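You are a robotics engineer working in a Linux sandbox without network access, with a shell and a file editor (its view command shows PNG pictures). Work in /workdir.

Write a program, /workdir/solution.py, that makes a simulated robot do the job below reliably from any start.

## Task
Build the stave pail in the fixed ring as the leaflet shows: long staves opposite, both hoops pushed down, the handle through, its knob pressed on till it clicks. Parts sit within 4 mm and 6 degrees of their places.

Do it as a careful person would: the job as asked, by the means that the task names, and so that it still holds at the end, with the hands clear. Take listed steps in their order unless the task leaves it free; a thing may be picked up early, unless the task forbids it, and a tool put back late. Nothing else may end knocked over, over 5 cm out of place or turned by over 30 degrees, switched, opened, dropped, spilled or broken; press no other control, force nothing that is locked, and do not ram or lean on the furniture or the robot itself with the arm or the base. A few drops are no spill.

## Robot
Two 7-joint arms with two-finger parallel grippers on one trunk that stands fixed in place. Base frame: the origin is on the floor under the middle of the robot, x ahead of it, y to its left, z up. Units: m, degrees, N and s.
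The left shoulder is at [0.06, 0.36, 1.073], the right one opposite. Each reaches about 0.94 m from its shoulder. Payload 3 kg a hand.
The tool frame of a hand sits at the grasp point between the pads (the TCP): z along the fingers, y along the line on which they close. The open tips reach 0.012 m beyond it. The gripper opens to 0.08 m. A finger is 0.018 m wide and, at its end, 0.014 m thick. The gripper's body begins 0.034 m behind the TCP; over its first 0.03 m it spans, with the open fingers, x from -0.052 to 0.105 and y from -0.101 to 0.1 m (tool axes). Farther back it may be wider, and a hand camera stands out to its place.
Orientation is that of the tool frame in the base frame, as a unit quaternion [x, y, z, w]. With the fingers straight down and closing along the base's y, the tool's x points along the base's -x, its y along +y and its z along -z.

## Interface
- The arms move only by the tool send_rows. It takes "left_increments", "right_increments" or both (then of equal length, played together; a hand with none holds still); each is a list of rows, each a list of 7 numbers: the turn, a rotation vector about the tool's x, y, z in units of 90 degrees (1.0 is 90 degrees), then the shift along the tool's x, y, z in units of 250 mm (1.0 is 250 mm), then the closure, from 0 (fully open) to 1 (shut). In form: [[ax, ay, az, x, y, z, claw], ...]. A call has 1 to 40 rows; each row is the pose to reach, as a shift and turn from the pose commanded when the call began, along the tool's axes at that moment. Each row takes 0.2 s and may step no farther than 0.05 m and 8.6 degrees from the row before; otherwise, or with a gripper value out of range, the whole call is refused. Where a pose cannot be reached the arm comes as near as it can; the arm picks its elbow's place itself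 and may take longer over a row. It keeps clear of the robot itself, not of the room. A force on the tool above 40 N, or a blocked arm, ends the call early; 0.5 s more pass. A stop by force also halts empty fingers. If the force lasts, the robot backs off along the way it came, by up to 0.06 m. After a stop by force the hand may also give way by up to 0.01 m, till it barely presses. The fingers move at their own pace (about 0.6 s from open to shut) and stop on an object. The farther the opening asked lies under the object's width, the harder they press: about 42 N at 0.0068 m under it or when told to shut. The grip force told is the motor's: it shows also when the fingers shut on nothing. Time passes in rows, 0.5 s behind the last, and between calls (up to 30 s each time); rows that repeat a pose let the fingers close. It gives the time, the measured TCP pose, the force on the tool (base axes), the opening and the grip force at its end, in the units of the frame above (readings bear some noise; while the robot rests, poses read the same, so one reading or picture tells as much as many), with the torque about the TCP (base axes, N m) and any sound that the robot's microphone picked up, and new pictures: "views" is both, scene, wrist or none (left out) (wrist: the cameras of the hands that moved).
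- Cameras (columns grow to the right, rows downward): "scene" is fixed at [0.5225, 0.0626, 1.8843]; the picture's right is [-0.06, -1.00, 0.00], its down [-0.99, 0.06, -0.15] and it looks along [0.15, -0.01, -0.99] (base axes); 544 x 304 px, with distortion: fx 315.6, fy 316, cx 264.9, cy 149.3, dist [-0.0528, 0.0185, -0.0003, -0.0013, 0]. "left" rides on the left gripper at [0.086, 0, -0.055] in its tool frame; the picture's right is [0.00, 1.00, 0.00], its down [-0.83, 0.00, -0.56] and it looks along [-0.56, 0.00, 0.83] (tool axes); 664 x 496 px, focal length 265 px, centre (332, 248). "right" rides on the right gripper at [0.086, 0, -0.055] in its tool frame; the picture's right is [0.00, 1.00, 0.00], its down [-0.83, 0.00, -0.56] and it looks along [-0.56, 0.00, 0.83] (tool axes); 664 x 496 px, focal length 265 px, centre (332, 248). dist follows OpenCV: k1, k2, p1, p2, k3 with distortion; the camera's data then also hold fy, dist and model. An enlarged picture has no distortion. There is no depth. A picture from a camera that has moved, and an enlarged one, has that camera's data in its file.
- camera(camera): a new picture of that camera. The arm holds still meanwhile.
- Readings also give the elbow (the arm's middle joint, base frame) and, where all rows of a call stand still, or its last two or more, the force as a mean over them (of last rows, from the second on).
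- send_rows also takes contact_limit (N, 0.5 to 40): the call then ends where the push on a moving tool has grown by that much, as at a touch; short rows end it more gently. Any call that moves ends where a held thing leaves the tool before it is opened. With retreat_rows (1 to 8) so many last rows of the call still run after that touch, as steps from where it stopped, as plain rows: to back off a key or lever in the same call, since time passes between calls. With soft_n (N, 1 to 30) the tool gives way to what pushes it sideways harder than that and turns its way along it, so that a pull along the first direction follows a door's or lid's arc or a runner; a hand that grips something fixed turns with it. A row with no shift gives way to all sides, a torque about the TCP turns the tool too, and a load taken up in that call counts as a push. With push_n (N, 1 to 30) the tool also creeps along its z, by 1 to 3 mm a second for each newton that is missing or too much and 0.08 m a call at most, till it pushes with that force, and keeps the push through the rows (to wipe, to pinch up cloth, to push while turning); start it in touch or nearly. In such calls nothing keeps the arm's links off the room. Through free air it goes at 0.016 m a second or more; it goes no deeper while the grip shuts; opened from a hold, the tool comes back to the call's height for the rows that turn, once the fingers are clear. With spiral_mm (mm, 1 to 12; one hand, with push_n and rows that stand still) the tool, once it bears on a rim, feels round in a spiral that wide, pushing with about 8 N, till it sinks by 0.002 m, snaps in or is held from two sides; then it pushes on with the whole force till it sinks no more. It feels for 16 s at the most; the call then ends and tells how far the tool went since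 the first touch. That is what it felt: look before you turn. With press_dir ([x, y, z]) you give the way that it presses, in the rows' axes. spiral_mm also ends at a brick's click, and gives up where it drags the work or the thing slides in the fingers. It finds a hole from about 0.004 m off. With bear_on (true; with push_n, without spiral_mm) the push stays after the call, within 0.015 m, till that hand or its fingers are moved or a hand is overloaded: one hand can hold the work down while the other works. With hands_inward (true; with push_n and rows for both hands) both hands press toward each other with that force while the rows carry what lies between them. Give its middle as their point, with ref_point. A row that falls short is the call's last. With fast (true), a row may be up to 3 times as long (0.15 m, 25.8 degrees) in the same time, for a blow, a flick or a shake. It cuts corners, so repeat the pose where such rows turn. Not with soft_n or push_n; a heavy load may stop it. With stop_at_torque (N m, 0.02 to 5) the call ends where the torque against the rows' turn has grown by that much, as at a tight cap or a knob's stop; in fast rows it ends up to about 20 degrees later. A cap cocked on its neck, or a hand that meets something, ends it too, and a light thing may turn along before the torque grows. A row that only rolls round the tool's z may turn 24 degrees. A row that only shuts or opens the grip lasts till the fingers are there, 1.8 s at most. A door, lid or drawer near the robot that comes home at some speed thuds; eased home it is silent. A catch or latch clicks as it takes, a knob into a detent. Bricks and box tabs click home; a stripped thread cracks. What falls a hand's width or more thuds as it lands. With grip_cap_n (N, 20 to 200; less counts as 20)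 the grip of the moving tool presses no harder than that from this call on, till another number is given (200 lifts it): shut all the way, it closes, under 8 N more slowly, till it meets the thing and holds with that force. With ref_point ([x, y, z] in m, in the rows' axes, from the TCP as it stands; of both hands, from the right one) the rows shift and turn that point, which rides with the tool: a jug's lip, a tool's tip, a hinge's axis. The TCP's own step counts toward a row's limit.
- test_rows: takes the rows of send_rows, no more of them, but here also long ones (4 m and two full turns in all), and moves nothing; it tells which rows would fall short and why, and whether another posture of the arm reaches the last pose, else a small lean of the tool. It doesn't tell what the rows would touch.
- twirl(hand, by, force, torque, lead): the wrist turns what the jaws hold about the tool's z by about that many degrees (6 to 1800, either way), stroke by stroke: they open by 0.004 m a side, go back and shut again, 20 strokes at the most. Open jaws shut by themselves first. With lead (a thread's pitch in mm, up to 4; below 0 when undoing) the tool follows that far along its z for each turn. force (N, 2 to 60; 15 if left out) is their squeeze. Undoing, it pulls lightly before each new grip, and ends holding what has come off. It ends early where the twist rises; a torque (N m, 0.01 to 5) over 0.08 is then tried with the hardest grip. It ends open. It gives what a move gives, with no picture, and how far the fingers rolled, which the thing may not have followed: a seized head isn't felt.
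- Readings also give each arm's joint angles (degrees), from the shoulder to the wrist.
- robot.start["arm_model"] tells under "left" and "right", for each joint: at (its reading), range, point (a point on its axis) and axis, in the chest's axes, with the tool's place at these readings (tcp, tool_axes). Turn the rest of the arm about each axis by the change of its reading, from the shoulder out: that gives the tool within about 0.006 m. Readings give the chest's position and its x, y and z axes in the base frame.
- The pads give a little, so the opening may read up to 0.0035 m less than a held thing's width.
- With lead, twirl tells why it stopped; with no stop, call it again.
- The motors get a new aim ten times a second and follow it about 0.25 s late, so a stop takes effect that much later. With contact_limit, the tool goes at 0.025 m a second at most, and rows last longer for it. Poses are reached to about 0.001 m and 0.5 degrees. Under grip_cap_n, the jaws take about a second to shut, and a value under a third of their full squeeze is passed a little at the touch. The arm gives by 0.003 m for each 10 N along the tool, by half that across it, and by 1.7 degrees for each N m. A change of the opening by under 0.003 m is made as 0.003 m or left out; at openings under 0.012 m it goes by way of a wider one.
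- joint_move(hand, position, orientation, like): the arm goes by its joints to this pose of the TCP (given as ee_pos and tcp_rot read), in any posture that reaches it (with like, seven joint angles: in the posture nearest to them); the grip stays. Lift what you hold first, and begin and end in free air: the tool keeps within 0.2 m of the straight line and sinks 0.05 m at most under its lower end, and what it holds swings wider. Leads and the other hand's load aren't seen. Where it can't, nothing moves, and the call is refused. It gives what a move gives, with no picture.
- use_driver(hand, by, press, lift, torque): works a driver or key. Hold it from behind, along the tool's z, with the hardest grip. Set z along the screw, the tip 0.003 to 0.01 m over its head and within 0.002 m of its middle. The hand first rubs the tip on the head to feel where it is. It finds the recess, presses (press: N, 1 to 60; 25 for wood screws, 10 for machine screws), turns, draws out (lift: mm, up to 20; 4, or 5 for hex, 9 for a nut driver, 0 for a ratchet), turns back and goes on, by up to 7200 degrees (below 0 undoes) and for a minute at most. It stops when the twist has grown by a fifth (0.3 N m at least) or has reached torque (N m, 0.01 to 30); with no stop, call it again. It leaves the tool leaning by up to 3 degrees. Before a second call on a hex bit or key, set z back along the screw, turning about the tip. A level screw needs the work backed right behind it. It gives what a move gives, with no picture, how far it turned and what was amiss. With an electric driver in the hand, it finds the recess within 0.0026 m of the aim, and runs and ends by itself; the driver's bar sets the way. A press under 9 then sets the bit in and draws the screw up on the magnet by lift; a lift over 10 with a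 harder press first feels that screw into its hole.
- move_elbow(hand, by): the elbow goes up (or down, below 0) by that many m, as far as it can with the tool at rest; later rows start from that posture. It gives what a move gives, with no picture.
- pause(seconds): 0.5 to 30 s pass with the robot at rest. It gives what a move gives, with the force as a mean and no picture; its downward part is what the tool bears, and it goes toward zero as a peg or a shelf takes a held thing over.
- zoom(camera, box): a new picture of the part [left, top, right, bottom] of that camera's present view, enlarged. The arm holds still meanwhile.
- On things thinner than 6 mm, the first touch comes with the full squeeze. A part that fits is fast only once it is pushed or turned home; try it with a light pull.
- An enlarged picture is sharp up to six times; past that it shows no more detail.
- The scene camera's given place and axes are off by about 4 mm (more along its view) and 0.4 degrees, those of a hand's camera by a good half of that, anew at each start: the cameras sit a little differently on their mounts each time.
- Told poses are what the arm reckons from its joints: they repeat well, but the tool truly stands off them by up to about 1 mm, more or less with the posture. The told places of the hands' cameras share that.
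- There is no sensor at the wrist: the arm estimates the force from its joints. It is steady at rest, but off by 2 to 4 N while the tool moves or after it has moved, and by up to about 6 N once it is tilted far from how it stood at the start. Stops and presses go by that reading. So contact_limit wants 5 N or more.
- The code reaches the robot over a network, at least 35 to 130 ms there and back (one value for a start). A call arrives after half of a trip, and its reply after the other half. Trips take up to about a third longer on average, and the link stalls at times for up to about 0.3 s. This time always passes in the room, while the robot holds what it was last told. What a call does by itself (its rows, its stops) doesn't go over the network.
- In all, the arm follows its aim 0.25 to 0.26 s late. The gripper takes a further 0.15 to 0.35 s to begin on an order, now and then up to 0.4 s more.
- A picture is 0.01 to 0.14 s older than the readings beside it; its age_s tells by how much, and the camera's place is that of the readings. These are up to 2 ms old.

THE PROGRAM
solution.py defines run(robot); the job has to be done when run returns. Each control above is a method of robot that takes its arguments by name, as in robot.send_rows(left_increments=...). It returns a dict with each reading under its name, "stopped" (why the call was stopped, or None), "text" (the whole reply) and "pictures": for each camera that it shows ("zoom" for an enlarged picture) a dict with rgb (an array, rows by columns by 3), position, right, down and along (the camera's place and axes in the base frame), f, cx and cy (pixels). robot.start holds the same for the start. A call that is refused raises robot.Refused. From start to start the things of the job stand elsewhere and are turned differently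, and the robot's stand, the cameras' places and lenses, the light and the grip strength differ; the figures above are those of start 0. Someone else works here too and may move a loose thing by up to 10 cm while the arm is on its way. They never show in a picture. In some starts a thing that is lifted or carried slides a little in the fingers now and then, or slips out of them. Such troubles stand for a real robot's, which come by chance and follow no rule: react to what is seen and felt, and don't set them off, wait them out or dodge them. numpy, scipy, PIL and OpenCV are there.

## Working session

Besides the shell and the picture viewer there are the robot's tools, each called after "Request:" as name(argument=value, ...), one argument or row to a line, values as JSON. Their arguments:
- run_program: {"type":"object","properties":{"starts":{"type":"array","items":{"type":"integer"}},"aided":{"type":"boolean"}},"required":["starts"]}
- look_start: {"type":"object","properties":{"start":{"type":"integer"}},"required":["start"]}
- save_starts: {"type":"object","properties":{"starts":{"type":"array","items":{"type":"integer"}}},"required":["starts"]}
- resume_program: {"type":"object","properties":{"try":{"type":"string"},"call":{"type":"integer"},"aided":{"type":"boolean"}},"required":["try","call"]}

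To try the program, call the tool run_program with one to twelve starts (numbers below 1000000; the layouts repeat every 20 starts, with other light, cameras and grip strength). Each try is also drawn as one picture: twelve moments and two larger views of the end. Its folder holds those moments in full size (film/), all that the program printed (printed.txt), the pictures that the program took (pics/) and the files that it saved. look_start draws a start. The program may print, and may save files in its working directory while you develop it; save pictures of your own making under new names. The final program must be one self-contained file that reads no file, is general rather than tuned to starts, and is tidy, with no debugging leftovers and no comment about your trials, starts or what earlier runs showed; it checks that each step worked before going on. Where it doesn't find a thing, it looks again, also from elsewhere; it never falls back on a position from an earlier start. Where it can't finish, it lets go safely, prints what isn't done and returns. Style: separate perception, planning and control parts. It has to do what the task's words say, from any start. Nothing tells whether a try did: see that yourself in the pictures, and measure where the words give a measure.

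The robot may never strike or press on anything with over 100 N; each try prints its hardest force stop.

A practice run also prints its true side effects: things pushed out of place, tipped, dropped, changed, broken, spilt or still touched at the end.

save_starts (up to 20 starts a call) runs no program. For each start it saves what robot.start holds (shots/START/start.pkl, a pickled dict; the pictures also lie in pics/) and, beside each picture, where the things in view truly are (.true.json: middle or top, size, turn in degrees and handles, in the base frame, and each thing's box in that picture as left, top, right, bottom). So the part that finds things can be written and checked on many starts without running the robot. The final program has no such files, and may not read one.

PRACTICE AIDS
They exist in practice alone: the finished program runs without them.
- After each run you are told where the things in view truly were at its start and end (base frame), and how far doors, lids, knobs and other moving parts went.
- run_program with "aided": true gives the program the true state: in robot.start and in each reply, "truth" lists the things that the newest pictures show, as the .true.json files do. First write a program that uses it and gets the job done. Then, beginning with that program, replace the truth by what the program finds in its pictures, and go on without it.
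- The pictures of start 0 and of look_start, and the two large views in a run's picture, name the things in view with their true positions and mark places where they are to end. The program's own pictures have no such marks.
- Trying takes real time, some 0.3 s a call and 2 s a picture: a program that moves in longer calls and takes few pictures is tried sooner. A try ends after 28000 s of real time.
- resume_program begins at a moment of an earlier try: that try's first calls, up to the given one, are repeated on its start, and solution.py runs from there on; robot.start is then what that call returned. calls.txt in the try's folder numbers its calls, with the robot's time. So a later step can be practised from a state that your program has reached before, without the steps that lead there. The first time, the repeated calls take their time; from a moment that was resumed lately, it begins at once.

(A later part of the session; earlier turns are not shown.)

```bash
cd /workdir; cat dev/src/30_views.py dev/src/31_finding.py
```

```text
# ======================================================================================
# Perception: laying shapes over the edges in pictures
# ======================================================================================

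def camera_pose(picture):
    """The camera's told pose: x to the picture's right, y downward, z along the view."""
    return pose(picture["position"], frame(picture["along"], np.array(picture["down"])))


def sampled(image, pixels):
    """The image's channels at (column, row) places of shape (n, m, 2); zero outside it."""
    pixels = np.asarray(pixels, np.float32)
    return np.concatenate([cv2.remap(image, part, None, cv2.INTER_LINEAR)
                           for part in np.array_split(pixels, len(pixels) // 30000 + 1)])


class View:
    """A picture with its camera's pose, and the fingers in front of the lens if there are any."""

    def __init__(self, picture, camera, fingers=None):
        rgb = np.ascontiguousarray(picture["rgb"], np.uint8)
        self.focal = np.array([picture["f"], picture.get("fy", picture["f"])])
        self.centre = np.array([picture["cx"], picture["cy"]]) - 0.5
        if np.any(picture.get("dist", 0)):
            matrix = np.vstack([np.column_stack([np.diag(self.focal), self.centre]), Z])
            rgb = cv2.undistort(rgb, matrix, np.array(picture["dist"]))
        self.size = np.array(rgb.shape[1::-1])
        self.pose, self.fingers = camera, fingers
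        self.lab = cv2.cvtColor(rgb.astype(np.float32) / 255, cv2.COLOR_RGB2Lab)
        smooth = cv2.GaussianBlur(self.lab, (0, 0), 1.0)
        self.slopes = [cv2.Sobel(smooth, -1, dx, 1 - dx, scale=1 / 8) for dx in (1, 0)]
        self._grains = {}

    def project(self, points):
        """The pixels of points, and the size of a pixel there."""
        local = inward(self.pose, points)
        depths = np.maximum(local[..., 2:], 0.01)
        return self.centre + self.focal * local[..., :2] / depths, depths[..., 0] / self.focal[0]

    def shows(self, points, others=()):
        """Which points lie in the picture with nothing in front of them."""
        pixels = self.project(points)[0]
        seen = np.all((pixels > 3) & (pixels < self.size - 4), axis=1)
        blockers = [(body, -2e-4) for body in others]
        if self.fingers:
            seen &= (inward(self.pose, points) @ [0, 1, -0.8]) < 0
            blockers.append((self.fingers, 0.001))
        eye = self.pose[:3, 3]
        for body, growth in blockers:
            ahead = body.middle - eye
            near = seen & (np.linalg.norm(np.cross(unit(points - eye), ahead), axis=1)
                           < body.shape.radius + 0.004)
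            if near.any():
                seen[near] = ~body.shape.hides(inward(body.pose, eye),
                                               inward(body.pose, points[near]), growth)
        return seen

    def edges_of(self, body, others=()):
        """The indices of the body's edge samples that should show here."""
        shape = body.shape
        rays = unit(inward(body.pose, self.pose[:3, 3]) - shape.points)
        facing = dot(shape.normals, rays[:, None]) > 0
        showing = (facing[:, 0] != facing[:, 1]) | (shape.sharp & facing.all(axis=1))
        indices = np.flatnonzero(showing & (np.abs(dot(rays, shape.tangents)) < 0.97))
        return indices[self.shows(outward(body.pose, shape.points[indices]), [body, *others])]

    def normals_of(self, body, indices):
        """The pixels of edge samples, the directions across the edges, and the pixel size."""
        points = outward(body.pose, body.shape.points[indices])
        pixels, scales = self.project(points)
        ahead = self.project(points + 1e-4 * body.shape.tangents[indices] @ body.pose[:3, :3].T)[0]
        return pixels, unit(ahead - pixels)[:, ::-1] * [1, -1], scales

    def tint(self):
        """The colours with their brightness taken out."""
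        return cv2.GaussianBlur(self.lab[..., 1:] / (self.lab[..., :1] + 16), (0, 0), 0.7)

    def foreground(self, table_tint):
        """From 0 where the picture has the table's colour to 1 where it has another."""
        along = self.tint() @ unit(table_tint).astype(np.float32) / np.linalg.norm(table_tint)
        return np.clip((0.65 - along) / 0.3, 0, 1).astype(np.float32)

    def grain(self, blur):
        """How clearly the edges run one way, as a vector at twice their angle."""
        level = round(math.log2(blur) * 2)
        if level not in self._grains:
            across, down = self.slopes
            xx, yy, xy = dot(across, across), dot(down, down), dot(across, down)
            grain = np.dstack([xx - yy, 2 * xy]) / (xx + yy + 2.5 ** 2)[..., None]
            self._grains[level] = cv2.GaussianBlur(grain, (0, 0), 2 ** (level / 2))
        return self._grains[level]

    def match(self, body, others, reach):
        """For the body's showing edge samples, the picture's likeliest edge within reach."""
        indices = self.edges_of(body, others)
        if not len(indices):
            return Matches(self, *(np.zeros(s) for s in ((0, 3), (0, 2), (0, 2), 0, 0, 0)))
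        pixels, normals, scales = self.normals_of(body, indices)
        reaches = np.maximum(reach / scales, 1.5)[:, None]
        offsets = span(reaches.max() + 1, 0.5)
        places = pixels[:, None] + offsets[:, None] * normals[:, None]
        across, down = (sampled(slope, places) for slope in self.slopes)
        nx, ny = normals.T[..., None, None]
        strengths = (np.linalg.norm(across * nx + down * ny, axis=2)
                     - 0.7 * np.linalg.norm(down * nx - across * ny, axis=2))
        before, middle, after = strengths[:, :-2], strengths[:, 1:-1], strengths[:, 2:]
        offsets = offsets[1:-1]
        peaks = (middle >= before) & (middle > after) & (middle > 0.5) & (np.abs(offsets) <= reaches)
        merits = peaks * np.sqrt(np.maximum(middle, 0)) * np.exp(-(offsets / reaches) ** 2)
        best = np.arange(len(indices)), merits.argmax(axis=1)
        bend = np.minimum(before[best] - 2 * middle[best] + after[best], -1e-6)
        found = offsets[best[1]] + np.clip(0.25 * (before[best] - after[best]) / bend, -0.25, 0.25)
        weights = peaks[best] * middle[best] ** 2 / (middle[best] ** 2 + 1.5 ** 2)
        return Matches(self, body.shape.points[indices], pixels + found[:, None] * normals,
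                       normals, scales, weights, body.shape.votes[indices])


@dataclass
class Matches:
    """Points of a shape, with the edges in a view that they should lie on."""
    view: View
    points: np.ndarray
    pixels: np.ndarray
    normals: np.ndarray
    scales: np.ndarray
    weights: np.ndarray
    votes: np.ndarray

    def misses(self, body_pose):
        """How far the points lie beside their edges, in metres, with the shape at that pose."""
        pixels = self.view.project(outward(body_pose, self.points))[0]
        return dot(pixels - self.pixels, self.normals) * self.scales


def search(views, body, shifts, step, others=(), samples=90):
    """How well the edges in the views bear the body out, for each shift of it: -1 to 1."""
    total, count = np.zeros(len(shifts)), 0
    centred = Body(body.shape, shifted(body.pose, shifts.mean(axis=0)))
    for view in views:
        indices = view.edges_of(centred, others)
        indices = indices[::len(indices) // samples + 1]
        if len(indices) < 8:
            continue
        _, normals, scales = view.normals_of(centred, indices)
        doubled = np.column_stack([normals[:, 0] ** 2 - normals[:, 1] ** 2, 2 * normals.prod(axis=1)])
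        grain = view.grain(max(0.4 * step / scales.mean(), 0.5))
        points = outward(body.pose, body.shape.points[indices])
        votes = body.shape.votes[indices] / body.shape.votes.mean()
        total += dot(sampled(grain, view.project(points + shifts[:, None])[0]), doubled) @ votes
        count += votes.sum()
    return total / max(count, 0.3 * samples)


def align(pairs_at, slack, others, reach):
    """The parameters that lay bodies best over their views.

    pairs_at(parameters) lists (view, body) pairs. The parameters are expected to be zero,
    give or take their slack.
    """
    slack = np.asarray(slack, float)
    free = np.diag(slack)[:, slack > 0]
    state = np.zeros(free.shape[1])
    for width in np.maximum(reach * np.array([1, 1, 0.6, 0.4, 0.25, 0.15]), 0.0007):
        matches = [view.match(body, others, width) for view, body in pairs_at(free @ state)]
        weights = np.concatenate([m.weights * m.votes for m in matches])
        noise = np.maximum(np.concatenate([m.scales for m in matches]) * 0.6, 0.3 * width)

        def misses(trial):
            return np.concatenate([m.misses(body.pose) for m, (_, body)
                                   in zip(matches, pairs_at(free @ trial))]) / noise

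        errors = misses(state)
        slopes = np.array([misses(state + 0.01 * d) - errors for d in np.eye(len(state))]) / 0.01
        step = np.zeros(len(state))
        for _ in range(4):
            trust = 0.6 * weights / (1 + (errors + step @ slopes) ** 2)
            step = -np.linalg.solve((slopes * trust) @ slopes.T + np.eye(len(state)),
                                    slopes @ (trust * errors) + state)
        state += step
    return free @ state


def fit(views, body, slack, others=(), pivot=None, reach=0.003):
    """The body where the views show it. The slack is in its own axes, in metres and degrees."""
    pivot = body.shape.middle if pivot is None else pivot

    def moved(change):
        return Body(body.shape, twisted(body.pose, change, pivot))

    return moved(align(lambda change: [(view, moved(change)) for view in views],
                       np.r_[slack[:3], np.radians(slack[3:])], others, reach))


def support(views, body, others=()):
    """The share of the body's showing edges that the views bear out."""
    matches = [view.match(body, others, 0.0007) for view in views]
    return sum(m.weights @ m.votes for m in matches) / max(sum(m.votes.sum() for m in matches), 20)


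# ======================================================================================
# Perception: finding the parts
# ======================================================================================

WORK_AREA = np.array([(0.5, -0.5), (1.1, 0.7)])
TABLE_HEIGHTS = np.arange(0.64, 0.86, 0.015)
MAP_CELL = 0.002
LEAST_SUPPORT, FAIR_SUPPORT, GOOD_SUPPORT = 0.35, 0.55, 0.75


def work_area_points(height):
    low, high = WORK_AREA
    xs, ys = (np.arange(a, b, MAP_CELL) for a, b in zip(low, high))
    return grid(xs, ys, [height]).reshape(len(xs), len(ys), 3)


def measure_table_tint(view):
    """The colour that most of the work area has."""
    points = work_area_points(TABLE_HEIGHTS.mean())[::8, ::8].reshape(-1, 3)
    tints = sampled(view.tint(), view.project(points[view.shows(points)])[0][None])[0]
    neighbours = (np.linalg.norm(tints[:, None] - tints[::10], axis=2) < 0.08).sum(axis=0)
    return np.median(tints[np.linalg.norm(tints - tints[::10][neighbours.argmax()], axis=1) < 0.15], axis=0)


def footprints(view, table_tint, variants, count=3, known=()):
    """The places where one of the variants would cover the table as the view shows it covered.

    The variants are bodies with their middles over the origin. The best comes first, and what
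    lies in or behind known bodies is left out.
    """
    foreground, maps, found = view.foreground(table_tint), {}, []
    for body in variants:
        height = round(body.middle[2], 3)
        if height not in maps:
            points = work_area_points(height)
            maps[height] = points, sampled(foreground - 0.3, view.project(points)[0])
        points, cover = maps[height]
        steps = span(body.shape.radius + 0.014, MAP_CELL)
        distances = body.distance(grid(steps, steps, [height])).reshape(len(steps), -1)
        inside, around = distances < 0.0008, (distances > 0.004) & (distances < 0.012)
        scores = cv2.filter2D(cover, -1, (inside / inside.sum() - around / around.sum()).astype(np.float32),
                              borderType=cv2.BORDER_CONSTANT)
        peaks = (scores == cv2.dilate(scores, np.ones((11, 11)))) & (scores > 0.12)
        found += [(score, Body(body.shape, shifted(body.pose, point * [1, 1, 0])))
                  for score, point in zip(scores[peaks], points[peaks])]
    best = []
    for _, body in sorted(found, key=lambda item: -item[0]):
        if (all(np.linalg.norm((body.middle - other.middle)[:2]) > 0.03 for other in best)
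                and all(body.distance(other.cloud).min() > -0.004 for other in known)
                and view.shows(body.middle[None], known)[0]):
            best.append(body)
            if len(best) == count:
                break
    return best


def centred(shape, axes, height, over=(0, 0)):
    """The shape, so turned, with its middle at that height over a place."""
    return Body(shape, pose(np.r_[over[:2], height] - axes @ shape.middle, axes))


def best_fit(views, variants, shifts, step, slack, others=(), pivot=None, tries=2):
    """The best supported body among the shifted variants, fitted, and its support."""
    rough = []
    for body in variants:
        scores = search(views, body, shifts, step, others)
        rough.append((scores.max(), Body(body.shape, shifted(body.pose, shifts[scores.argmax()]))))
    fitted = [fit(views, body, slack, others, pivot, reach=1.2 * step)
              for _, body in sorted(rough, key=lambda item: -item[0])[:tries]]
    return max(((body, support(views, body, others)) for body in fitted), key=lambda item: item[1])


def level_shifts(reach, step):
    return grid(span(reach, step), span(reach, step), [0])


def upright_pail(matrix):
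    """The pail's frame, turned by whole staves so that its x points most nearly ahead."""
    return pose(matrix[:3, 3], turn(Z, wrapped(azimuth(matrix[:3, 0]), period=STAVE_SPAN)))


def find_pail(view, table_tint):
    """The pail's frame from one wide view, or None."""
    discs = [centred(RING_DISC, np.eye(3), height - RING_FOOT) for height in TABLE_HEIGHTS]
    for disc in footprints(view, table_tint, discs):
        ray = unit(disc.middle - view.pose[:3, 3])
        shifts = (level_shifts(0.009, 0.003)[:, None] + span(0.04, 0.008)[:, None] * ray).reshape(-1, 3)
        turned = [Body(BOTTOM, disc.pose @ pose(axes=turn(Z, yaw))) for yaw in np.arange(0, STAVE_SPAN, 4)]
        bottom, _ = best_fit([view], turned, shifts, 0.003, [0.01, 0.01, 0.02, 0, 0, 3], tries=4)
        ring = Body(RING, bottom.pose)
        if support([view], bottom, [ring]) > 0.5 and support([view], ring, [bottom]) > 0.35:
            return upright_pail(bottom.pose)
    return None


def calibrate(views, pail):
    """The pail's frame and the camera's correction, from views of the bottom from all round."""
    def pairs_at(change):
        correction, frame_now = twisted(np.eye(4), change[6:12]), twisted(pail, change[:6])
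        return [(view, Body(BOTTOM, view.pose @ inverse(view.pose @ correction) @ shifted(frame_now, own)))
                for view, own in zip(views, change[12:].reshape(-1, 3))]

    slack = ([0.008] * 3 + [0, 0, 0.04] + [0.002, 0.002, 0.004] + [0.005] * 3 + [0.0004] * 3 * len(views))
    change = align(pairs_at, slack, [Body(RING, pail)], 0.008)
    if np.median([support([view], body, [Body(RING, body.pose)]) for view, body in pairs_at(change)]) < 0.6:
        raise Trouble("the views of the bottom do not agree")
    return twisted(pail, change[:6]), twisted(np.eye(4), change[6:12])


def find_rack(view, table_tint, pail):
    """The rack from one wide view, or None."""
    height = pail[2, 3] + RING_FOOT + RACK_HEIGHT / 2
    boxes = [centred(RACK, turn(Z, yaw), height) for yaw in range(-45, 45, 5)]
    return next(iter(footprints(view, table_tint, boxes, 1, [Body(RING, pail), Body(BOTTOM, pail)])), None)


def paleness(views, stave, shifts):
    """How pale the views show a short stave's top, for each shift of it: 0 to 1."""
    top = outward(stave.pose, grid([mid_wall(SHORT_HEIGHT)], span(0.012, 0.006), [SHORT_HEIGHT]))
    return np.mean([sampled(view.lab[..., 0], view.project(top + shifts[:, None])[0]).min(axis=1)
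                    for view in views], axis=0) / 100


def find_racked_staves(views, rack):
    """The ten staves, which all face one way, as views from above show them."""
    tiles = level_shifts(0.12, 0.06) + rack.pose[:3, 3] * [1, 1, 0]
    shifts = level_shifts(0.03, 0.002)
    places = (tiles[:, None] + shifts).reshape(-1, 3)

    def peaks(shape, yaw, count, others):
        stave = centred(shape, turn(Z, yaw), rack.pose[2, 3] + RACK_FLOOR + shape.middle[2])
        all_but_the_tops = Body(RACK, shifted(rack.pose, (2 * shape.middle[2] - 0.07) * Z))
        scores = np.concatenate([search(views, stave, tile + shifts, 0.002, [all_but_the_tops, *others], 60)
                                 for tile in tiles])
        if shape is SHORT_STAVE:
            scores += paleness(views, stave, places)
        found, total = list(others), 0.0
        while len(found) < len(others) + count:
            for other in found:
                scores[np.linalg.norm((places - other.middle)[:, :2], axis=1) < 0.04] = -1
            found.append(Body(shape, shifted(stave.pose, places[scores.argmax()])))
            total += scores.max()
        return total, yaw, found

    _, yaw, shorts = max((peaks(SHORT_STAVE, azimuth(rack.pose[:3, 0]) + way, STAVE_COUNT - 2, [])
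                          for way in (0, 90, 180, 270)), key=lambda option: option[0])
    staves = peaks(LONG_STAVE, yaw, 2, shorts)[2]
    for stave in staves:
        others = [rack, *all_but(staves, stave)]
        stave.pose = fit(views, stave, [0.003, 0.003, 0.0003, 0, 0, 2], others).pose
        if support(views, stave, others) < LEAST_SUPPORT:
            raise Trouble("the staves in the rack cannot all be made out")
    return staves


def leaning(place, lean, sway=0.0, shift=(0, 0, 0)):
    """A stave's pose, leaning outward and swaying sideways about its foot by so many degrees."""
    return twisted(place, np.r_[shift, np.radians([sway, lean, 0])], FOOT)


def stance(stave, place):
    """The stave's lean and sway in degrees, and the shift of its foot, as against a place."""
    relative = inverse(place) @ stave.pose
    up = relative[:3, 2]
    return (math.degrees(math.atan2(up[0], up[2])), math.degrees(math.atan2(-up[1], up[2])),
            outward(relative, FOOT) - FOOT)


def in_row(seen, slot):
    """The pose in the rack that a stave can have, given how it was seen near a slot."""
    lean, _, shift = stance(seen, slot)
    tipped = abs(lean) > 2.5
    return leaning(slot, lean * tipped, 0, shift * [tipped, 1, tipped])


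def in_groove(seen, place):
    """The pose in the ring that a stave can have, given how it was seen; None if it stands too high."""
    lean, sway, shift = stance(seen, place)
    return leaning(place, lean, sway, np.clip(shift, -GROOVE_PLAY, GROOVE_PLAY)) if shift[2] < 0.009 else None


def refind_racked(views, shape, place, others, reach):
    """A stave within reach of its place in the rack, where it may slide and lean; or None."""
    variants = [Body(shape, leaning(place, lean)) for lean in np.arange(-14, 12, 1.0)]
    shifts = span(reach, 0.002)[:, None] * place[:3, 1]
    stave, share = best_fit(views, variants, shifts, 0.002, [0.0007, 0.003, 0.0005, 0.3, 2, 2], others, FOOT)
    return stave if share > LEAST_SUPPORT else None


def refind_seated(views, stave, place, others):
    """A stave at its place in the ring, even if it leans or stands high; or None."""
    variants = [Body(stave.shape, leaning(place, lean, sway))
                for lean in np.arange(-18, 18.1, 1.0) for sway in (-2, 0, 2)]
    shifts = grid([0], span(0.004, 0.002), [0, 0.004, 0.008, 0.012, 0.016]) @ place[:3, :3].T
    slack = [0.001, 0.002, 0.001, 0.7, 2, 1.5]
    expected = fit(views, stave, slack, others, FOOT)
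    share = support(views, expected, others)
    if share < GOOD_SUPPORT:
        other, other_share = best_fit(views, variants, shifts, 0.002, slack, others, FOOT, 4)
        if other_share > share + 0.12:
            expected, share = other, other_share
    return expected if share > LEAST_SUPPORT else None


def refind_bottom(views, pail, others):
    """The pose of the bottom, which lies loose in the ring. Each view may be off by a shift of its own."""
    def bottom_at(change):
        return twisted(pail, np.r_[change[:2], 0, 0, 0, change[2]])

    def pairs_at(change):
        return [(view, Body(shape, shifted(matrix, own))) for view, own in zip(views, change[3:].reshape(-1, 3))
                for shape, matrix in ((RING, pail), (BOTTOM, bottom_at(change)))]

    return bottom_at(align(pairs_at, [0.002, 0.002, 0.02] + [0.001] * 3 * len(views), others, 0.003))


def refind_held(views, tool, load, others):
    """The held body's pose in the tool frame, after it may have slid between the pads; or None."""
    def slid(change):
        return Body(load.shape, twisted(tool, change) @ load.pose)

    def refined(start):
        slack = np.r_[0.002, 0.0005, 0.003, np.radians([1, 2, 1.5])]
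        end = start + align(lambda change: [(view, slid(start + change)) for view in views], slack, others, 0.003)
        return support(views, slid(end), others), end

    def likeliest(turns):
        shifts = grid(span(0.008, 0.002), span(0.002, 0.001), span(0.012, 0.002))
        rough = []
        for turned in np.radians(turns):
            scores = search(views, slid(np.r_[0, 0, 0, turned]), shifts @ tool[:3, :3].T, 0.002, others)
            rough.append((scores.max(), np.r_[shifts[scores.argmax()], turned]))
        return [start for _, start in sorted(rough, key=lambda item: -item[0])[:3]]

    slides = [(grid([0], span(12, 1.5), [0]), 0.04)]
    if load.shape is LONG_STAVE:
        slides.append((grid(span(6, 3), span(6, 3), span(6, 3)), 0.09))
    share, best = refined(np.zeros(6))
    for turns, margin in slides:
        other_share, other = max(map(refined, likeliest(turns)), key=lambda item: item[0])
        if other_share > share + margin:
            share, best = other_share, other
    while (again := refined(best))[0] > share + 0.015:
        share, best = again
    return Body(load.shape, inverse(tool) @ slid(best).pose) if share > LEAST_SUPPORT else None


def resting_poses(shape, table_height):
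    """The ways in which a loose part may rest on the table, each with its middle over the origin."""
    def on_its_side(step, heights):
        return [centred(shape, frame(way, np.cross(way, Z)), table_height + height)
                for way in (turn(Z, yaw) @ X for yaw in range(0, 360, step)) for height in heights]

    if shape is HANDLE:
        return on_its_side(5, (0.009, REST_HEIGHT))
    upright = [centred(shape, np.eye(3), table_height + shape.middle[2])]
    return upright + on_its_side(20, (HEAD_RADIUS,)) if shape is KNOB else upright


def refind_resting(views, variants, near, reach, others):
    """The variant that rests within reach of a place, fitted; or None."""
    rough = []
    for variant in variants:
        body = centred(variant.shape, variant.pose[:3, :3], variant.middle[2], near)
        shifts = level_shifts(reach, 0.002)
        scores = search(views, body, shifts, 0.003, others)
        rough.append((scores.max(), Body(body.shape, shifted(body.pose, shifts[scores.argmax()]))))
    fitted = []
    for _, body in sorted(rough, key=lambda item: -item[0])[:5]:
        upward = np.abs(body.pose[2, :3])
        slack = np.r_[0.003 - 0.002 * upward, 1.0 + 5.0 * upward] * [1, 1, 1, 1, 1, 0]
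        body = fit(views, body, slack, others, reach=0.004)
        fitted.append((support(views, body, others), body))
    share, body = max(fitted, key=lambda item: item[0])
    return body if share > LEAST_SUPPORT + 0.1 else None


def clutter(view, table_tint):
    """A function that tells how much of the table is covered at the given points, from 0 to 1."""
    foreground = view.foreground(table_tint)
    return lambda points: sampled(foreground, view.project(points)[0][None]).mean()


def refind_hoop(views, shape, pail, others):
    """A hoop round the pail, even if it has stuck on its way down; or None."""
    seat = hoop_seat(shape, pail)
    tilts = [np.eye(3)] + [turn(turn(Z, yaw) @ X, tilt) for tilt in (3, 6, 10) for yaw in range(0, 360, 30)]
    variants = [Body(shape, seat @ pose(axes=tilt)) for tilt in tilts]
    shifts = grid([0], [0], np.arange(0, LONG_HEIGHT - shape.ledge, 0.002))
    slack = [0.0015, 0.0015, 0.002, 2, 2, 0]
    seated = fit(views, Body(shape, seat), slack, others)
    share = support(views, seated, others)
    hoop, other_share = best_fit(views, variants, shifts, 0.002, slack, others, tries=4)
    if other_share < share + 0.08:
        hoop, other_share = seated, share
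    return hoop if other_share > LEAST_SUPPORT else None


def register(view, landmarks, others):
    """Shifts the view's camera so that it sees the landmarks where they are known to stand.

    Returns that shift.
    """
    def pairs_at(shift):
        return [(view, Body(body.shape, shifted(body.pose, shift))) for body in landmarks]

    shift = align(pairs_at, [0.001] * 3, others, 0.004)
    view.pose = shifted(view.pose, -shift)
    return shift
```

```bash
cd /workdir; cat dev/src/32_strays.py dev/src/40_routes.py
```

```text
# ======================================================================================
# Perception: staves that have fallen
# ======================================================================================

def plate(shape, lengths, widths):
    """Points in a stave's wall at the given shares of its half length and half width."""
    along, across = grid(lengths, widths).T
    heights = shape.middle[2] * (1 + along)
    return np.column_stack([mid_wall(heights) + 0.001, across * 0.31 * outer_radius(heights, 1), heights])


def wood_map(view, shape, table_tint, known=()):
    """From -1 to 1, how much each pixel has the colour of such a stave; 0 on known staves and fingers."""
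    red, yellow = np.moveaxis(view.tint(), -1, 0)
    if shape is LONG_STAVE:
        likeness = (red - 0.35 * yellow - 0.04) / 0.08
    else:
        lightness = view.lab[..., 0] - 30 * yellow - 150 * np.maximum(red - 0.35 * yellow, 0)
        lightness = lightness * view.foreground(table_tint)
        likeness = cv2.morphologyEx((lightness / np.percentile(lightness, 95) - 0.6) / 0.2,
                                    cv2.MORPH_OPEN, np.ones((5, 5)))
    likeness = np.clip(2 * likeness - 1, -1, 1)
    sides = view.fingers.shape.cloud[:, 1] > 0
    for cloud in (view.fingers.cloud[sides], view.fingers.cloud[~sides], *(body.cloud for body in known)):
        cv2.fillConvexPoly(likeness, cv2.convexHull(view.project(cloud)[0].astype(np.int32)), 0)
    return likeness


def stray_candidates(views, shape, table_tint, known, region, count):
    """Rough poses at which the views show a plate of the stave's size and colour, the best first."""
    random = np.random.default_rng(0)
    maps = [cv2.GaussianBlur(wood_map(view, shape, table_tint, known), (0, 0), 1.5) for view in views]
    rim = 1 + 0.009 / shape.middle[2]
    inside = plate(shape, span(0.9, 0.3), span(0.7, 0.7))
    outside = np.r_[plate(shape, span(0.8, 0.4), (-1.4, 1.4)), plate(shape, (-rim, rim), span(0.6, 0.6))]
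    weights = np.r_[np.full(len(inside), 1 / len(inside)), np.full(len(outside), -0.6 / len(outside))]
    sides = [plate(shape, span(0.8, 0.4), [way]) for way in (-1, 1)] + [plate(shape, [way], span(0.8, 0.4))
                                                                        for way in (-1, 1)]
    points = np.concatenate([inside, outside, *sides]) - shape.middle

    def merits(middles, axes):
        places = (points @ np.swapaxes(axes, 1, 2) + middles[:, None]).astype(np.float32)
        total = 0.0
        for view, wood in zip(views, maps):
            pixels = view.project(places)[0]
            edges = pixels[:, len(weights):].reshape(len(pixels), len(sides), -1, 2)
            way = unit(edges[:, :, -1] - edges[:, :, 0])
            doubled = np.stack([way[..., 1] ** 2 - way[..., 0] ** 2, -2 * way.prod(axis=-1)], axis=-1)
            grain = sampled(view.grain(2.0), pixels[:, len(weights):]).reshape(edges.shape).mean(axis=2)
            total += sampled(wood, pixels[:, :len(weights)]) @ weights + 2 * dot(grain, doubled).mean(axis=1)
        return total / len(views) - 100 * shortfall(places[:, :len(inside), 2].min(axis=1), region[0, 2])

    cells = grid(*(np.arange(low, high, 0.008) for low, high in region.T))
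    standing_out = sum(sampled(cv2.GaussianBlur(wood, (0, 0), 4) - 0.6 * cv2.GaussianBlur(wood, (0, 0), 25),
                               view.project(cells[:, None])[0])[:, 0] for view, wood in zip(views, maps))
    middles = random.choice(cells[np.argsort(-standing_out)[:3000]], 40000)
    normals, lengthwise = random.normal(size=(2, len(middles), 3)) * [[[1, 1, 2]], [[1, 1, 0.6]]]
    lengthwise = unit(lengthwise)
    across = unit(np.cross(lengthwise, normals))
    axes = np.stack([np.cross(across, lengthwise), across, lengthwise], axis=-1)
    for spread, keep in zip(np.geomspace(1, 0.12, 7), (400, 200, 100, 60, 40, 40, 40)):
        order = np.argsort(-merits(middles, axes))
        best_of_cell = np.unique(np.floor(middles[order] / 0.02), axis=0, return_index=True)[1]
        chosen = np.repeat(order[np.sort(best_of_cell)[:keep]], 8000 // keep)
        noise = spread * random.normal(size=(len(chosen), 6)) * [0.006, 0.006, 0.012, 0.15, 0.15, 0.35]
        noise[::8000 // keep] = 0
        middles = middles[chosen] + np.einsum("nij,nj->ni", axes[chosen], noise[:, :3])
        axes = axes[chosen] @ Rotation.from_rotvec(noise[:, 3:]).as_matrix()
    found = []
    for index in np.argsort(-merits(middles, axes)):
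        if len(found) < count and all(np.linalg.norm(middles[index] - other.middle) > 0.025 for other in found):
            found.append(centred(shape, axes[index], middles[index, 2], middles[index]))
    return found


def refit_stray(views, stave, others):
    """The support for a stave that lies about so, but perhaps the other way round, and that stave."""
    def refitted(degrees):
        body = Body(stave.shape, twisted(stave.pose, np.r_[0, 0, 0, np.radians(degrees)], stave.shape.middle))
        for reach in (0.005, 0.002):
            body = fit(views, body, [0.003, 0.003, 0.003, 3, 3, 8], others, reach=reach)
        return support(views, body, others), body

    flips, share = [0 * X, 180 * X, 180 * Y, 180 * Z], 0.0
    for turns in (flips, [-20 * Z, 20 * Z], flips):
        share, stave = max([(share, stave), *map(refitted, turns)], key=lambda item: item[0])
        if share < LEAST_SUPPORT:
            break
    return share, stave


def find_stray(views, shape, table_tint, staves, fixtures, region):
    """A stave that lies anyhow within the region and is none of the known staves; or None."""
    found = [refit_stray(views, rough, staves + fixtures)
             for rough in stray_candidates(views, shape, table_tint, staves, region, 5)]
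    for share, stave in sorted(found, key=lambda item: -item[0]):
        if (share > FAIR_SUPPORT and stave.cloud[:, 2].min() > region[0, 2] - 0.007
                and all(gap_between(stave, other) > -0.003 for other in staves)):
            return stave
    return None


# ======================================================================================
# Planning: what an arm can reach, and its ways through free air
# ======================================================================================

DOWN = frame(-Z, Y)


def poses_of(coordinates):
    """Tool poses from rows of (x, y, z, tilt about x, tilt about y, yaw from DOWN)."""
    coordinates = np.atleast_2d(coordinates)
    tilts = Rotation.from_rotvec(coordinates[:, 3:] * [1, 1, 0])
    yaws = Rotation.from_rotvec(coordinates[:, 3:] * [0, 0, 1])
    poses = np.tile(np.eye(4), (len(coordinates), 1, 1))
    poses[:, :3, :3] = (tilts * yaws).as_matrix() @ DOWN
    poses[:, :3, 3] = coordinates[:, :3]
    return poses


def effort(first, second):
    """The length of a way between coordinates, with turns counted in and heights counted double."""
    return np.linalg.norm((second - first) * [1, 1, 2, 0.25, 0.25, 0.2], axis=-1)


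class Kinematics:
    """One arm's reach with its elbow up. Its twist is the hand's turn on the wrist, in degrees."""

    def __init__(self, model, chest):
        points = outward(chest, model["point"])
        axes = np.array(model["axis"]) @ chest[:3, :3].T
        self.first_tool = chest @ pose(model["tcp"], frame(*np.array(model["tool_axes"])[[2, 1]]))
        self.shoulder = points[0]
        self.upper_arm = np.linalg.norm(points[3] - points[0])
        self.forearm = np.linalg.norm(points[4] - points[3])
        self.crook = math.acos(abs(unit(points[4] - points[3]) @ unit(axes[4])))
        wrist = inward(self.first_tool, points[5])
        self.behind, self.aside = -wrist[2], math.hypot(*wrist[:2])
        self.sense = -np.sign(axes[6] @ self.first_tool[:3, 2])
        self.twist_zero = azimuth(wrist) - self.sense * model["at"][6]
        self.twist_range = np.sort(self.twist_at(np.array(model["range"][6])))

    def twist_at(self, last_joint):
        return self.twist_zero + self.sense * last_joint

    def spare(self, tools):
        """How much farther the arm could stretch."""
        way = tools[..., :3, 3] - self.shoulder
        along = dot(way, tools[..., :3, 2])
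        across = np.sqrt(np.maximum(dot(way, way) - along ** 2, 0))
        return self.upper_arm + self.forearm - np.hypot(along - self.behind, across - self.aside)

    def _posture(self, tools):
        """The way from the hand's stem to the wrist, and the forearm's direction."""
        z = tools[..., :3, 2]
        stem = tools[..., :3, 3] - self.behind * z - self.shoulder
        forearm = unit(stem)
        for _ in range(3):
            side = -unit(forearm - z * dot(forearm, z)[..., None])
            wrist = stem + self.aside * side
            length = np.linalg.norm(wrist, axis=-1)
            cosine = (self.forearm ** 2 + length ** 2 - self.upper_arm ** 2) / (2 * self.forearm * length)
            dip = (np.arccos(np.clip(cosine, -1, 1)) + self.crook)[..., None]
            ahead = unit(wrist)
            forearm = ahead * np.cos(dip) - unit(Z - ahead * ahead[..., 2:]) * np.sin(dip)
        return side, forearm

    def wrist_angles(self, tools):
        """The twist, the bend between forearm and hand, and that bend's roll from downward."""
        side, forearm = self._posture(tools)
        z = tools[..., :3, 2]
        twist = np.degrees(np.arctan2(dot(side, tools[..., :3, 1]), dot(side, tools[..., :3, 0])))
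        roll = angle(np.cross(forearm, z), np.cross(forearm, -Z))
        return wrapped(twist, self.twist_range.mean()), angle(forearm, z), roll

    def wrist_distance(self, tool, points):
        """How far each point is from the wrist, which bulges out on one side."""
        side, forearm = self._posture(tool)
        wrist = tool[:3, 3] - self.behind * tool[:3, 2] + self.aside * side
        bulge = wrist + WRIST_BULGE * unit(np.cross(tool[:3, 2], forearm))
        return np.linalg.norm(points[:, None] - [wrist, bulge], axis=2).min(axis=1) - WRIST_RADIUS

    def gaps(self, tools, opening, points):
        """How near the hand or its wrist comes to each point, on its way through the poses."""
        gaps = np.full(len(points), 1.0)
        for tool in tools:
            near = (np.abs(inward(tool, points) - [0.03, 0, -0.14]) < [0.11, 0.13, 0.18]).all(axis=1)
            gaps[near] = np.minimum(gaps[near], hand_distance(tool, opening, points[near]))
            gaps = np.minimum(gaps, self.wrist_distance(tool, points))
        return gaps

    def twist_room(self, tools):
        """Degrees left to the end of the twist, with what a swing of the elbow adds."""
        twist = self.wrist_angles(tools)[0]
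        swing = np.interp(self.spare(tools), [0.0, 0.03], [-4.0, 10.0])
        return np.minimum(twist - self.twist_range[0], self.twist_range[1] - twist) + swing

    def ease(self, tools):
        """Above zero where the arm is neither stretched, twisted to its end nor straight at the wrist."""
        _, bend, roll = self.wrist_angles(tools)
        return np.min([(self.spare(tools) - 0.002) / 0.002, self.twist_room(tools) / 3,
                       (bend - 20) / 20, (130 - roll) / 20], axis=0)

    def coordinates(self, tool, twist=None):
        """The inverse of poses_of, with the yaw counted the way that the wrist can go."""
        tilt = unit(np.cross(-Z, tool[:3, 2])) * math.radians(angle(-Z, tool[:3, 2]))
        yaw = azimuth((rotation(-tilt) @ tool[:3, :3] @ DOWN.T)[:, 0])
        leaning = [np.r_[tool[:3, 3], share * tilt[:2], math.radians(yaw)] for share in np.linspace(0, 1, 8)]
        twists = self.wrist_angles(poses_of(leaning))[0]
        by_tilt = wrapped(np.diff(twists)).sum()
        upright = (twists[-1] if twist is None else twist) - by_tilt
        yaw = wrapped(yaw, upright + azimuth(tool[:3, 3] - self.shoulder))
        return np.r_[tool[:3, 3], tilt[:2], math.radians(yaw)]


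class Relief:
    """The heights of all that stands above a floor."""

    CELL, CORNER, CELLS = 0.004, np.array([0.0, -1.0]), (400, 500)

    def __init__(self, floor, points):
        self.heights, self._grown = np.full(self.CELLS, floor, np.float32), {}
        np.maximum.at(self.heights, self._cells(points), points[:, 2])

    def _cells(self, points):
        cells = np.rint((points[..., :2] - self.CORNER) / self.CELL).astype(int)
        cells = np.clip(cells, 0, np.array(self.CELLS) - 1)
        return cells[..., 0], cells[..., 1]

    def clears(self, tools, cloud, clearance=0.012):
        """Whether a cloud that rides on the tool stays above everything, and so far beside it, for each pose."""
        if clearance not in self._grown:
            size = 2 * round(clearance / self.CELL) + 1
            disc = cv2.getStructuringElement(cv2.MORPH_ELLIPSE, (size, size))
            self._grown[clearance] = cv2.dilate(self.heights, disc) + 0.008
        points = carried(tools, cloud)
        return (points[..., 2] > self._grown[clearance][self._cells(points)]).all(axis=-1)


class Router:
    """Finds ways and viewpoints for a hand with all that it carries."""

    def __init__(self, kinematics, relief, cloud):
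        self.kinematics, self.relief, self.cloud = kinematics, relief, cloud
        self.random = np.random.default_rng(0)

    def admits(self, tools):
        return (self.kinematics.ease(tools) > 0) & self.relief.clears(tools, self.cloud)

    def _is_open(self, start, goal):
        count = max(2, math.ceil(effort(start, goal) / 0.012))
        tools = poses_of(np.linspace(start, goal, count + 1))
        ease, twists = self.kinematics.ease(tools), self.kinematics.wrist_angles(tools)[0]
        return (ease.min() >= min(0, ease[0], ease[-1]) and np.abs(np.diff(twists)).max() < 30
                and self.relief.clears(tools[1:-1], self.cloud).all())

    def _corners(self, start, goal):
        """Up to two coordinates to go by, so that all legs are open."""
        def length(vias):
            return sum(map(effort, (start, *vias), (*vias, goal)))

        if self._is_open(start, goal):
            return ()
        straight = np.r_[np.arange(0.02, 0.25, 0.02)[:, None] * Z,
                         revolved([(0.04, 0), (0.08, 0), (0.08, 0.015)], range(0, 360, 15))] @ np.eye(3, 6)
        for spread in (0.5, 1.0, 2.0):
            shares = np.repeat(self.random.choice([0, 0, 0.25, 0.5, 0.75, 1, 1], (900, 2)), 3, axis=1)
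            noise = self.random.normal(size=(900, 6)) * [0.05, 0.05, 0.05, 0.15, 0.15, 0.3]
            noise[::2, 2] += 0.04
            noise[1::2, 2:5] *= 0.1
            vias = start + shares * (goal - start) + spread * noise
            vias = sorted(vias[self.admits(poses_of(vias))], key=lambda via: length([via]))[:200]
            beside = np.r_[start + straight, goal + straight]
            firsts, lasts, single = [], [], []
            for via in sorted([*vias, *beside[self.admits(poses_of(beside))]], key=lambda via: length([via])):
                from_start, to_goal = self._is_open(start, via), self._is_open(via, goal)
                firsts += [via] * int(from_start)
                lasts += [via] * int(to_goal)
                if from_start and to_goal:
                    single = [(via,)]
                    break
            for corners in sorted([*single, *itertools.product(firsts[:40], lasts[:25])], key=length)[:300] + single:
                if len(corners) == 1 or self._is_open(*corners):
                    return corners
        raise NoWay("there is no free way for the hand")

    def route(self, start, twist, goal):
        """The poses of a free way, spaced as rows."""
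        ends = [self.kinematics.coordinates(start, twist), self.kinematics.coordinates(goal)]
        corners = [ends[0], *self._corners(*ends), ends[1]]
        poses = []
        for first, second in zip(corners, corners[1:]):
            way = second - first
            count = math.ceil(max(np.linalg.norm(way[:3]) / 0.04,
                                  (np.linalg.norm(way[3:5]) + abs(way[5])) / math.radians(8), 1))
            poses += list(poses_of(np.linspace(first, second, count + 1)[1:]))
        return poses

    def way_into_the_open(self, tool):
        """The shortest level shift, not away from the robot, that takes the hand out from among things; or None."""
        shifts = []
        for degrees in range(100, 261, 10):
            run = np.arange(0, 0.14, 0.005)[:, None] * (turn(Z, degrees) @ X)
            tools = np.array([shifted(tool, shift - 0.003 * Z) for shift in run])
            passable = self.relief.clears(tools, self.cloud, 0.004) & (self.kinematics.spare(tools) > 0.002)
            shifts += list(run[np.logical_and.accumulate(passable) & self.relief.clears(tools, self.cloud, 0.024)])
        return min(shifts, key=np.linalg.norm, default=None)

    def viewpoint(self, mount, target, direction, distance, twist, level=None):
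        """The free tool pose that comes nearest to the wish.

        The camera is to stand at that distance and in that direction from the target, with the
        direction `level`, if one is given, running across its picture.
        """
        count = 6000
        directions = unit(unit(direction) + self.random.normal(size=(count, 3))
                          * self.random.choice([0.03, 0.15, 0.4], (count, 1)))
        distances = distance * np.exp(self.random.choice([-0.15, 0, 0, 0.15, 0.3, 0.5], count))
        sides = unit(np.cross(directions, self.random.normal(size=(count, 3))))
        cameras = np.tile(np.eye(4), (count, 1, 1))
        cameras[:, :3, :3] = np.stack([np.cross(directions, sides), sides, -directions], axis=-1)
        cameras[:, :3, 3] = target + directions * distances[:, None]
        tools = cameras @ inverse(mount)
        twists, bends, rolls = self.kinematics.wrist_angles(tools)
        costs = ((angle(directions, direction) / 15) ** 2 + (np.log(distances / distance) / 0.25) ** 2
                 + ((twists - twist) / 50) ** 2)
        if level is not None:
            costs += (wrapped(angle(cameras[:, :3, 0], level), period=180) / 8) ** 2
        easy = ((self.kinematics.spare(tools) > 0.008) & (self.kinematics.twist_room(tools) > 20)
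                & (bends > 35) & (bends < 140) & (rolls < 70))
        for tool in tools[easy][np.argsort(costs[easy])]:
            if self.relief.clears(shifted(tool, -0.01 * Z), self.cloud):
                return tool
        raise NoWay("the camera cannot get a look at it")
```

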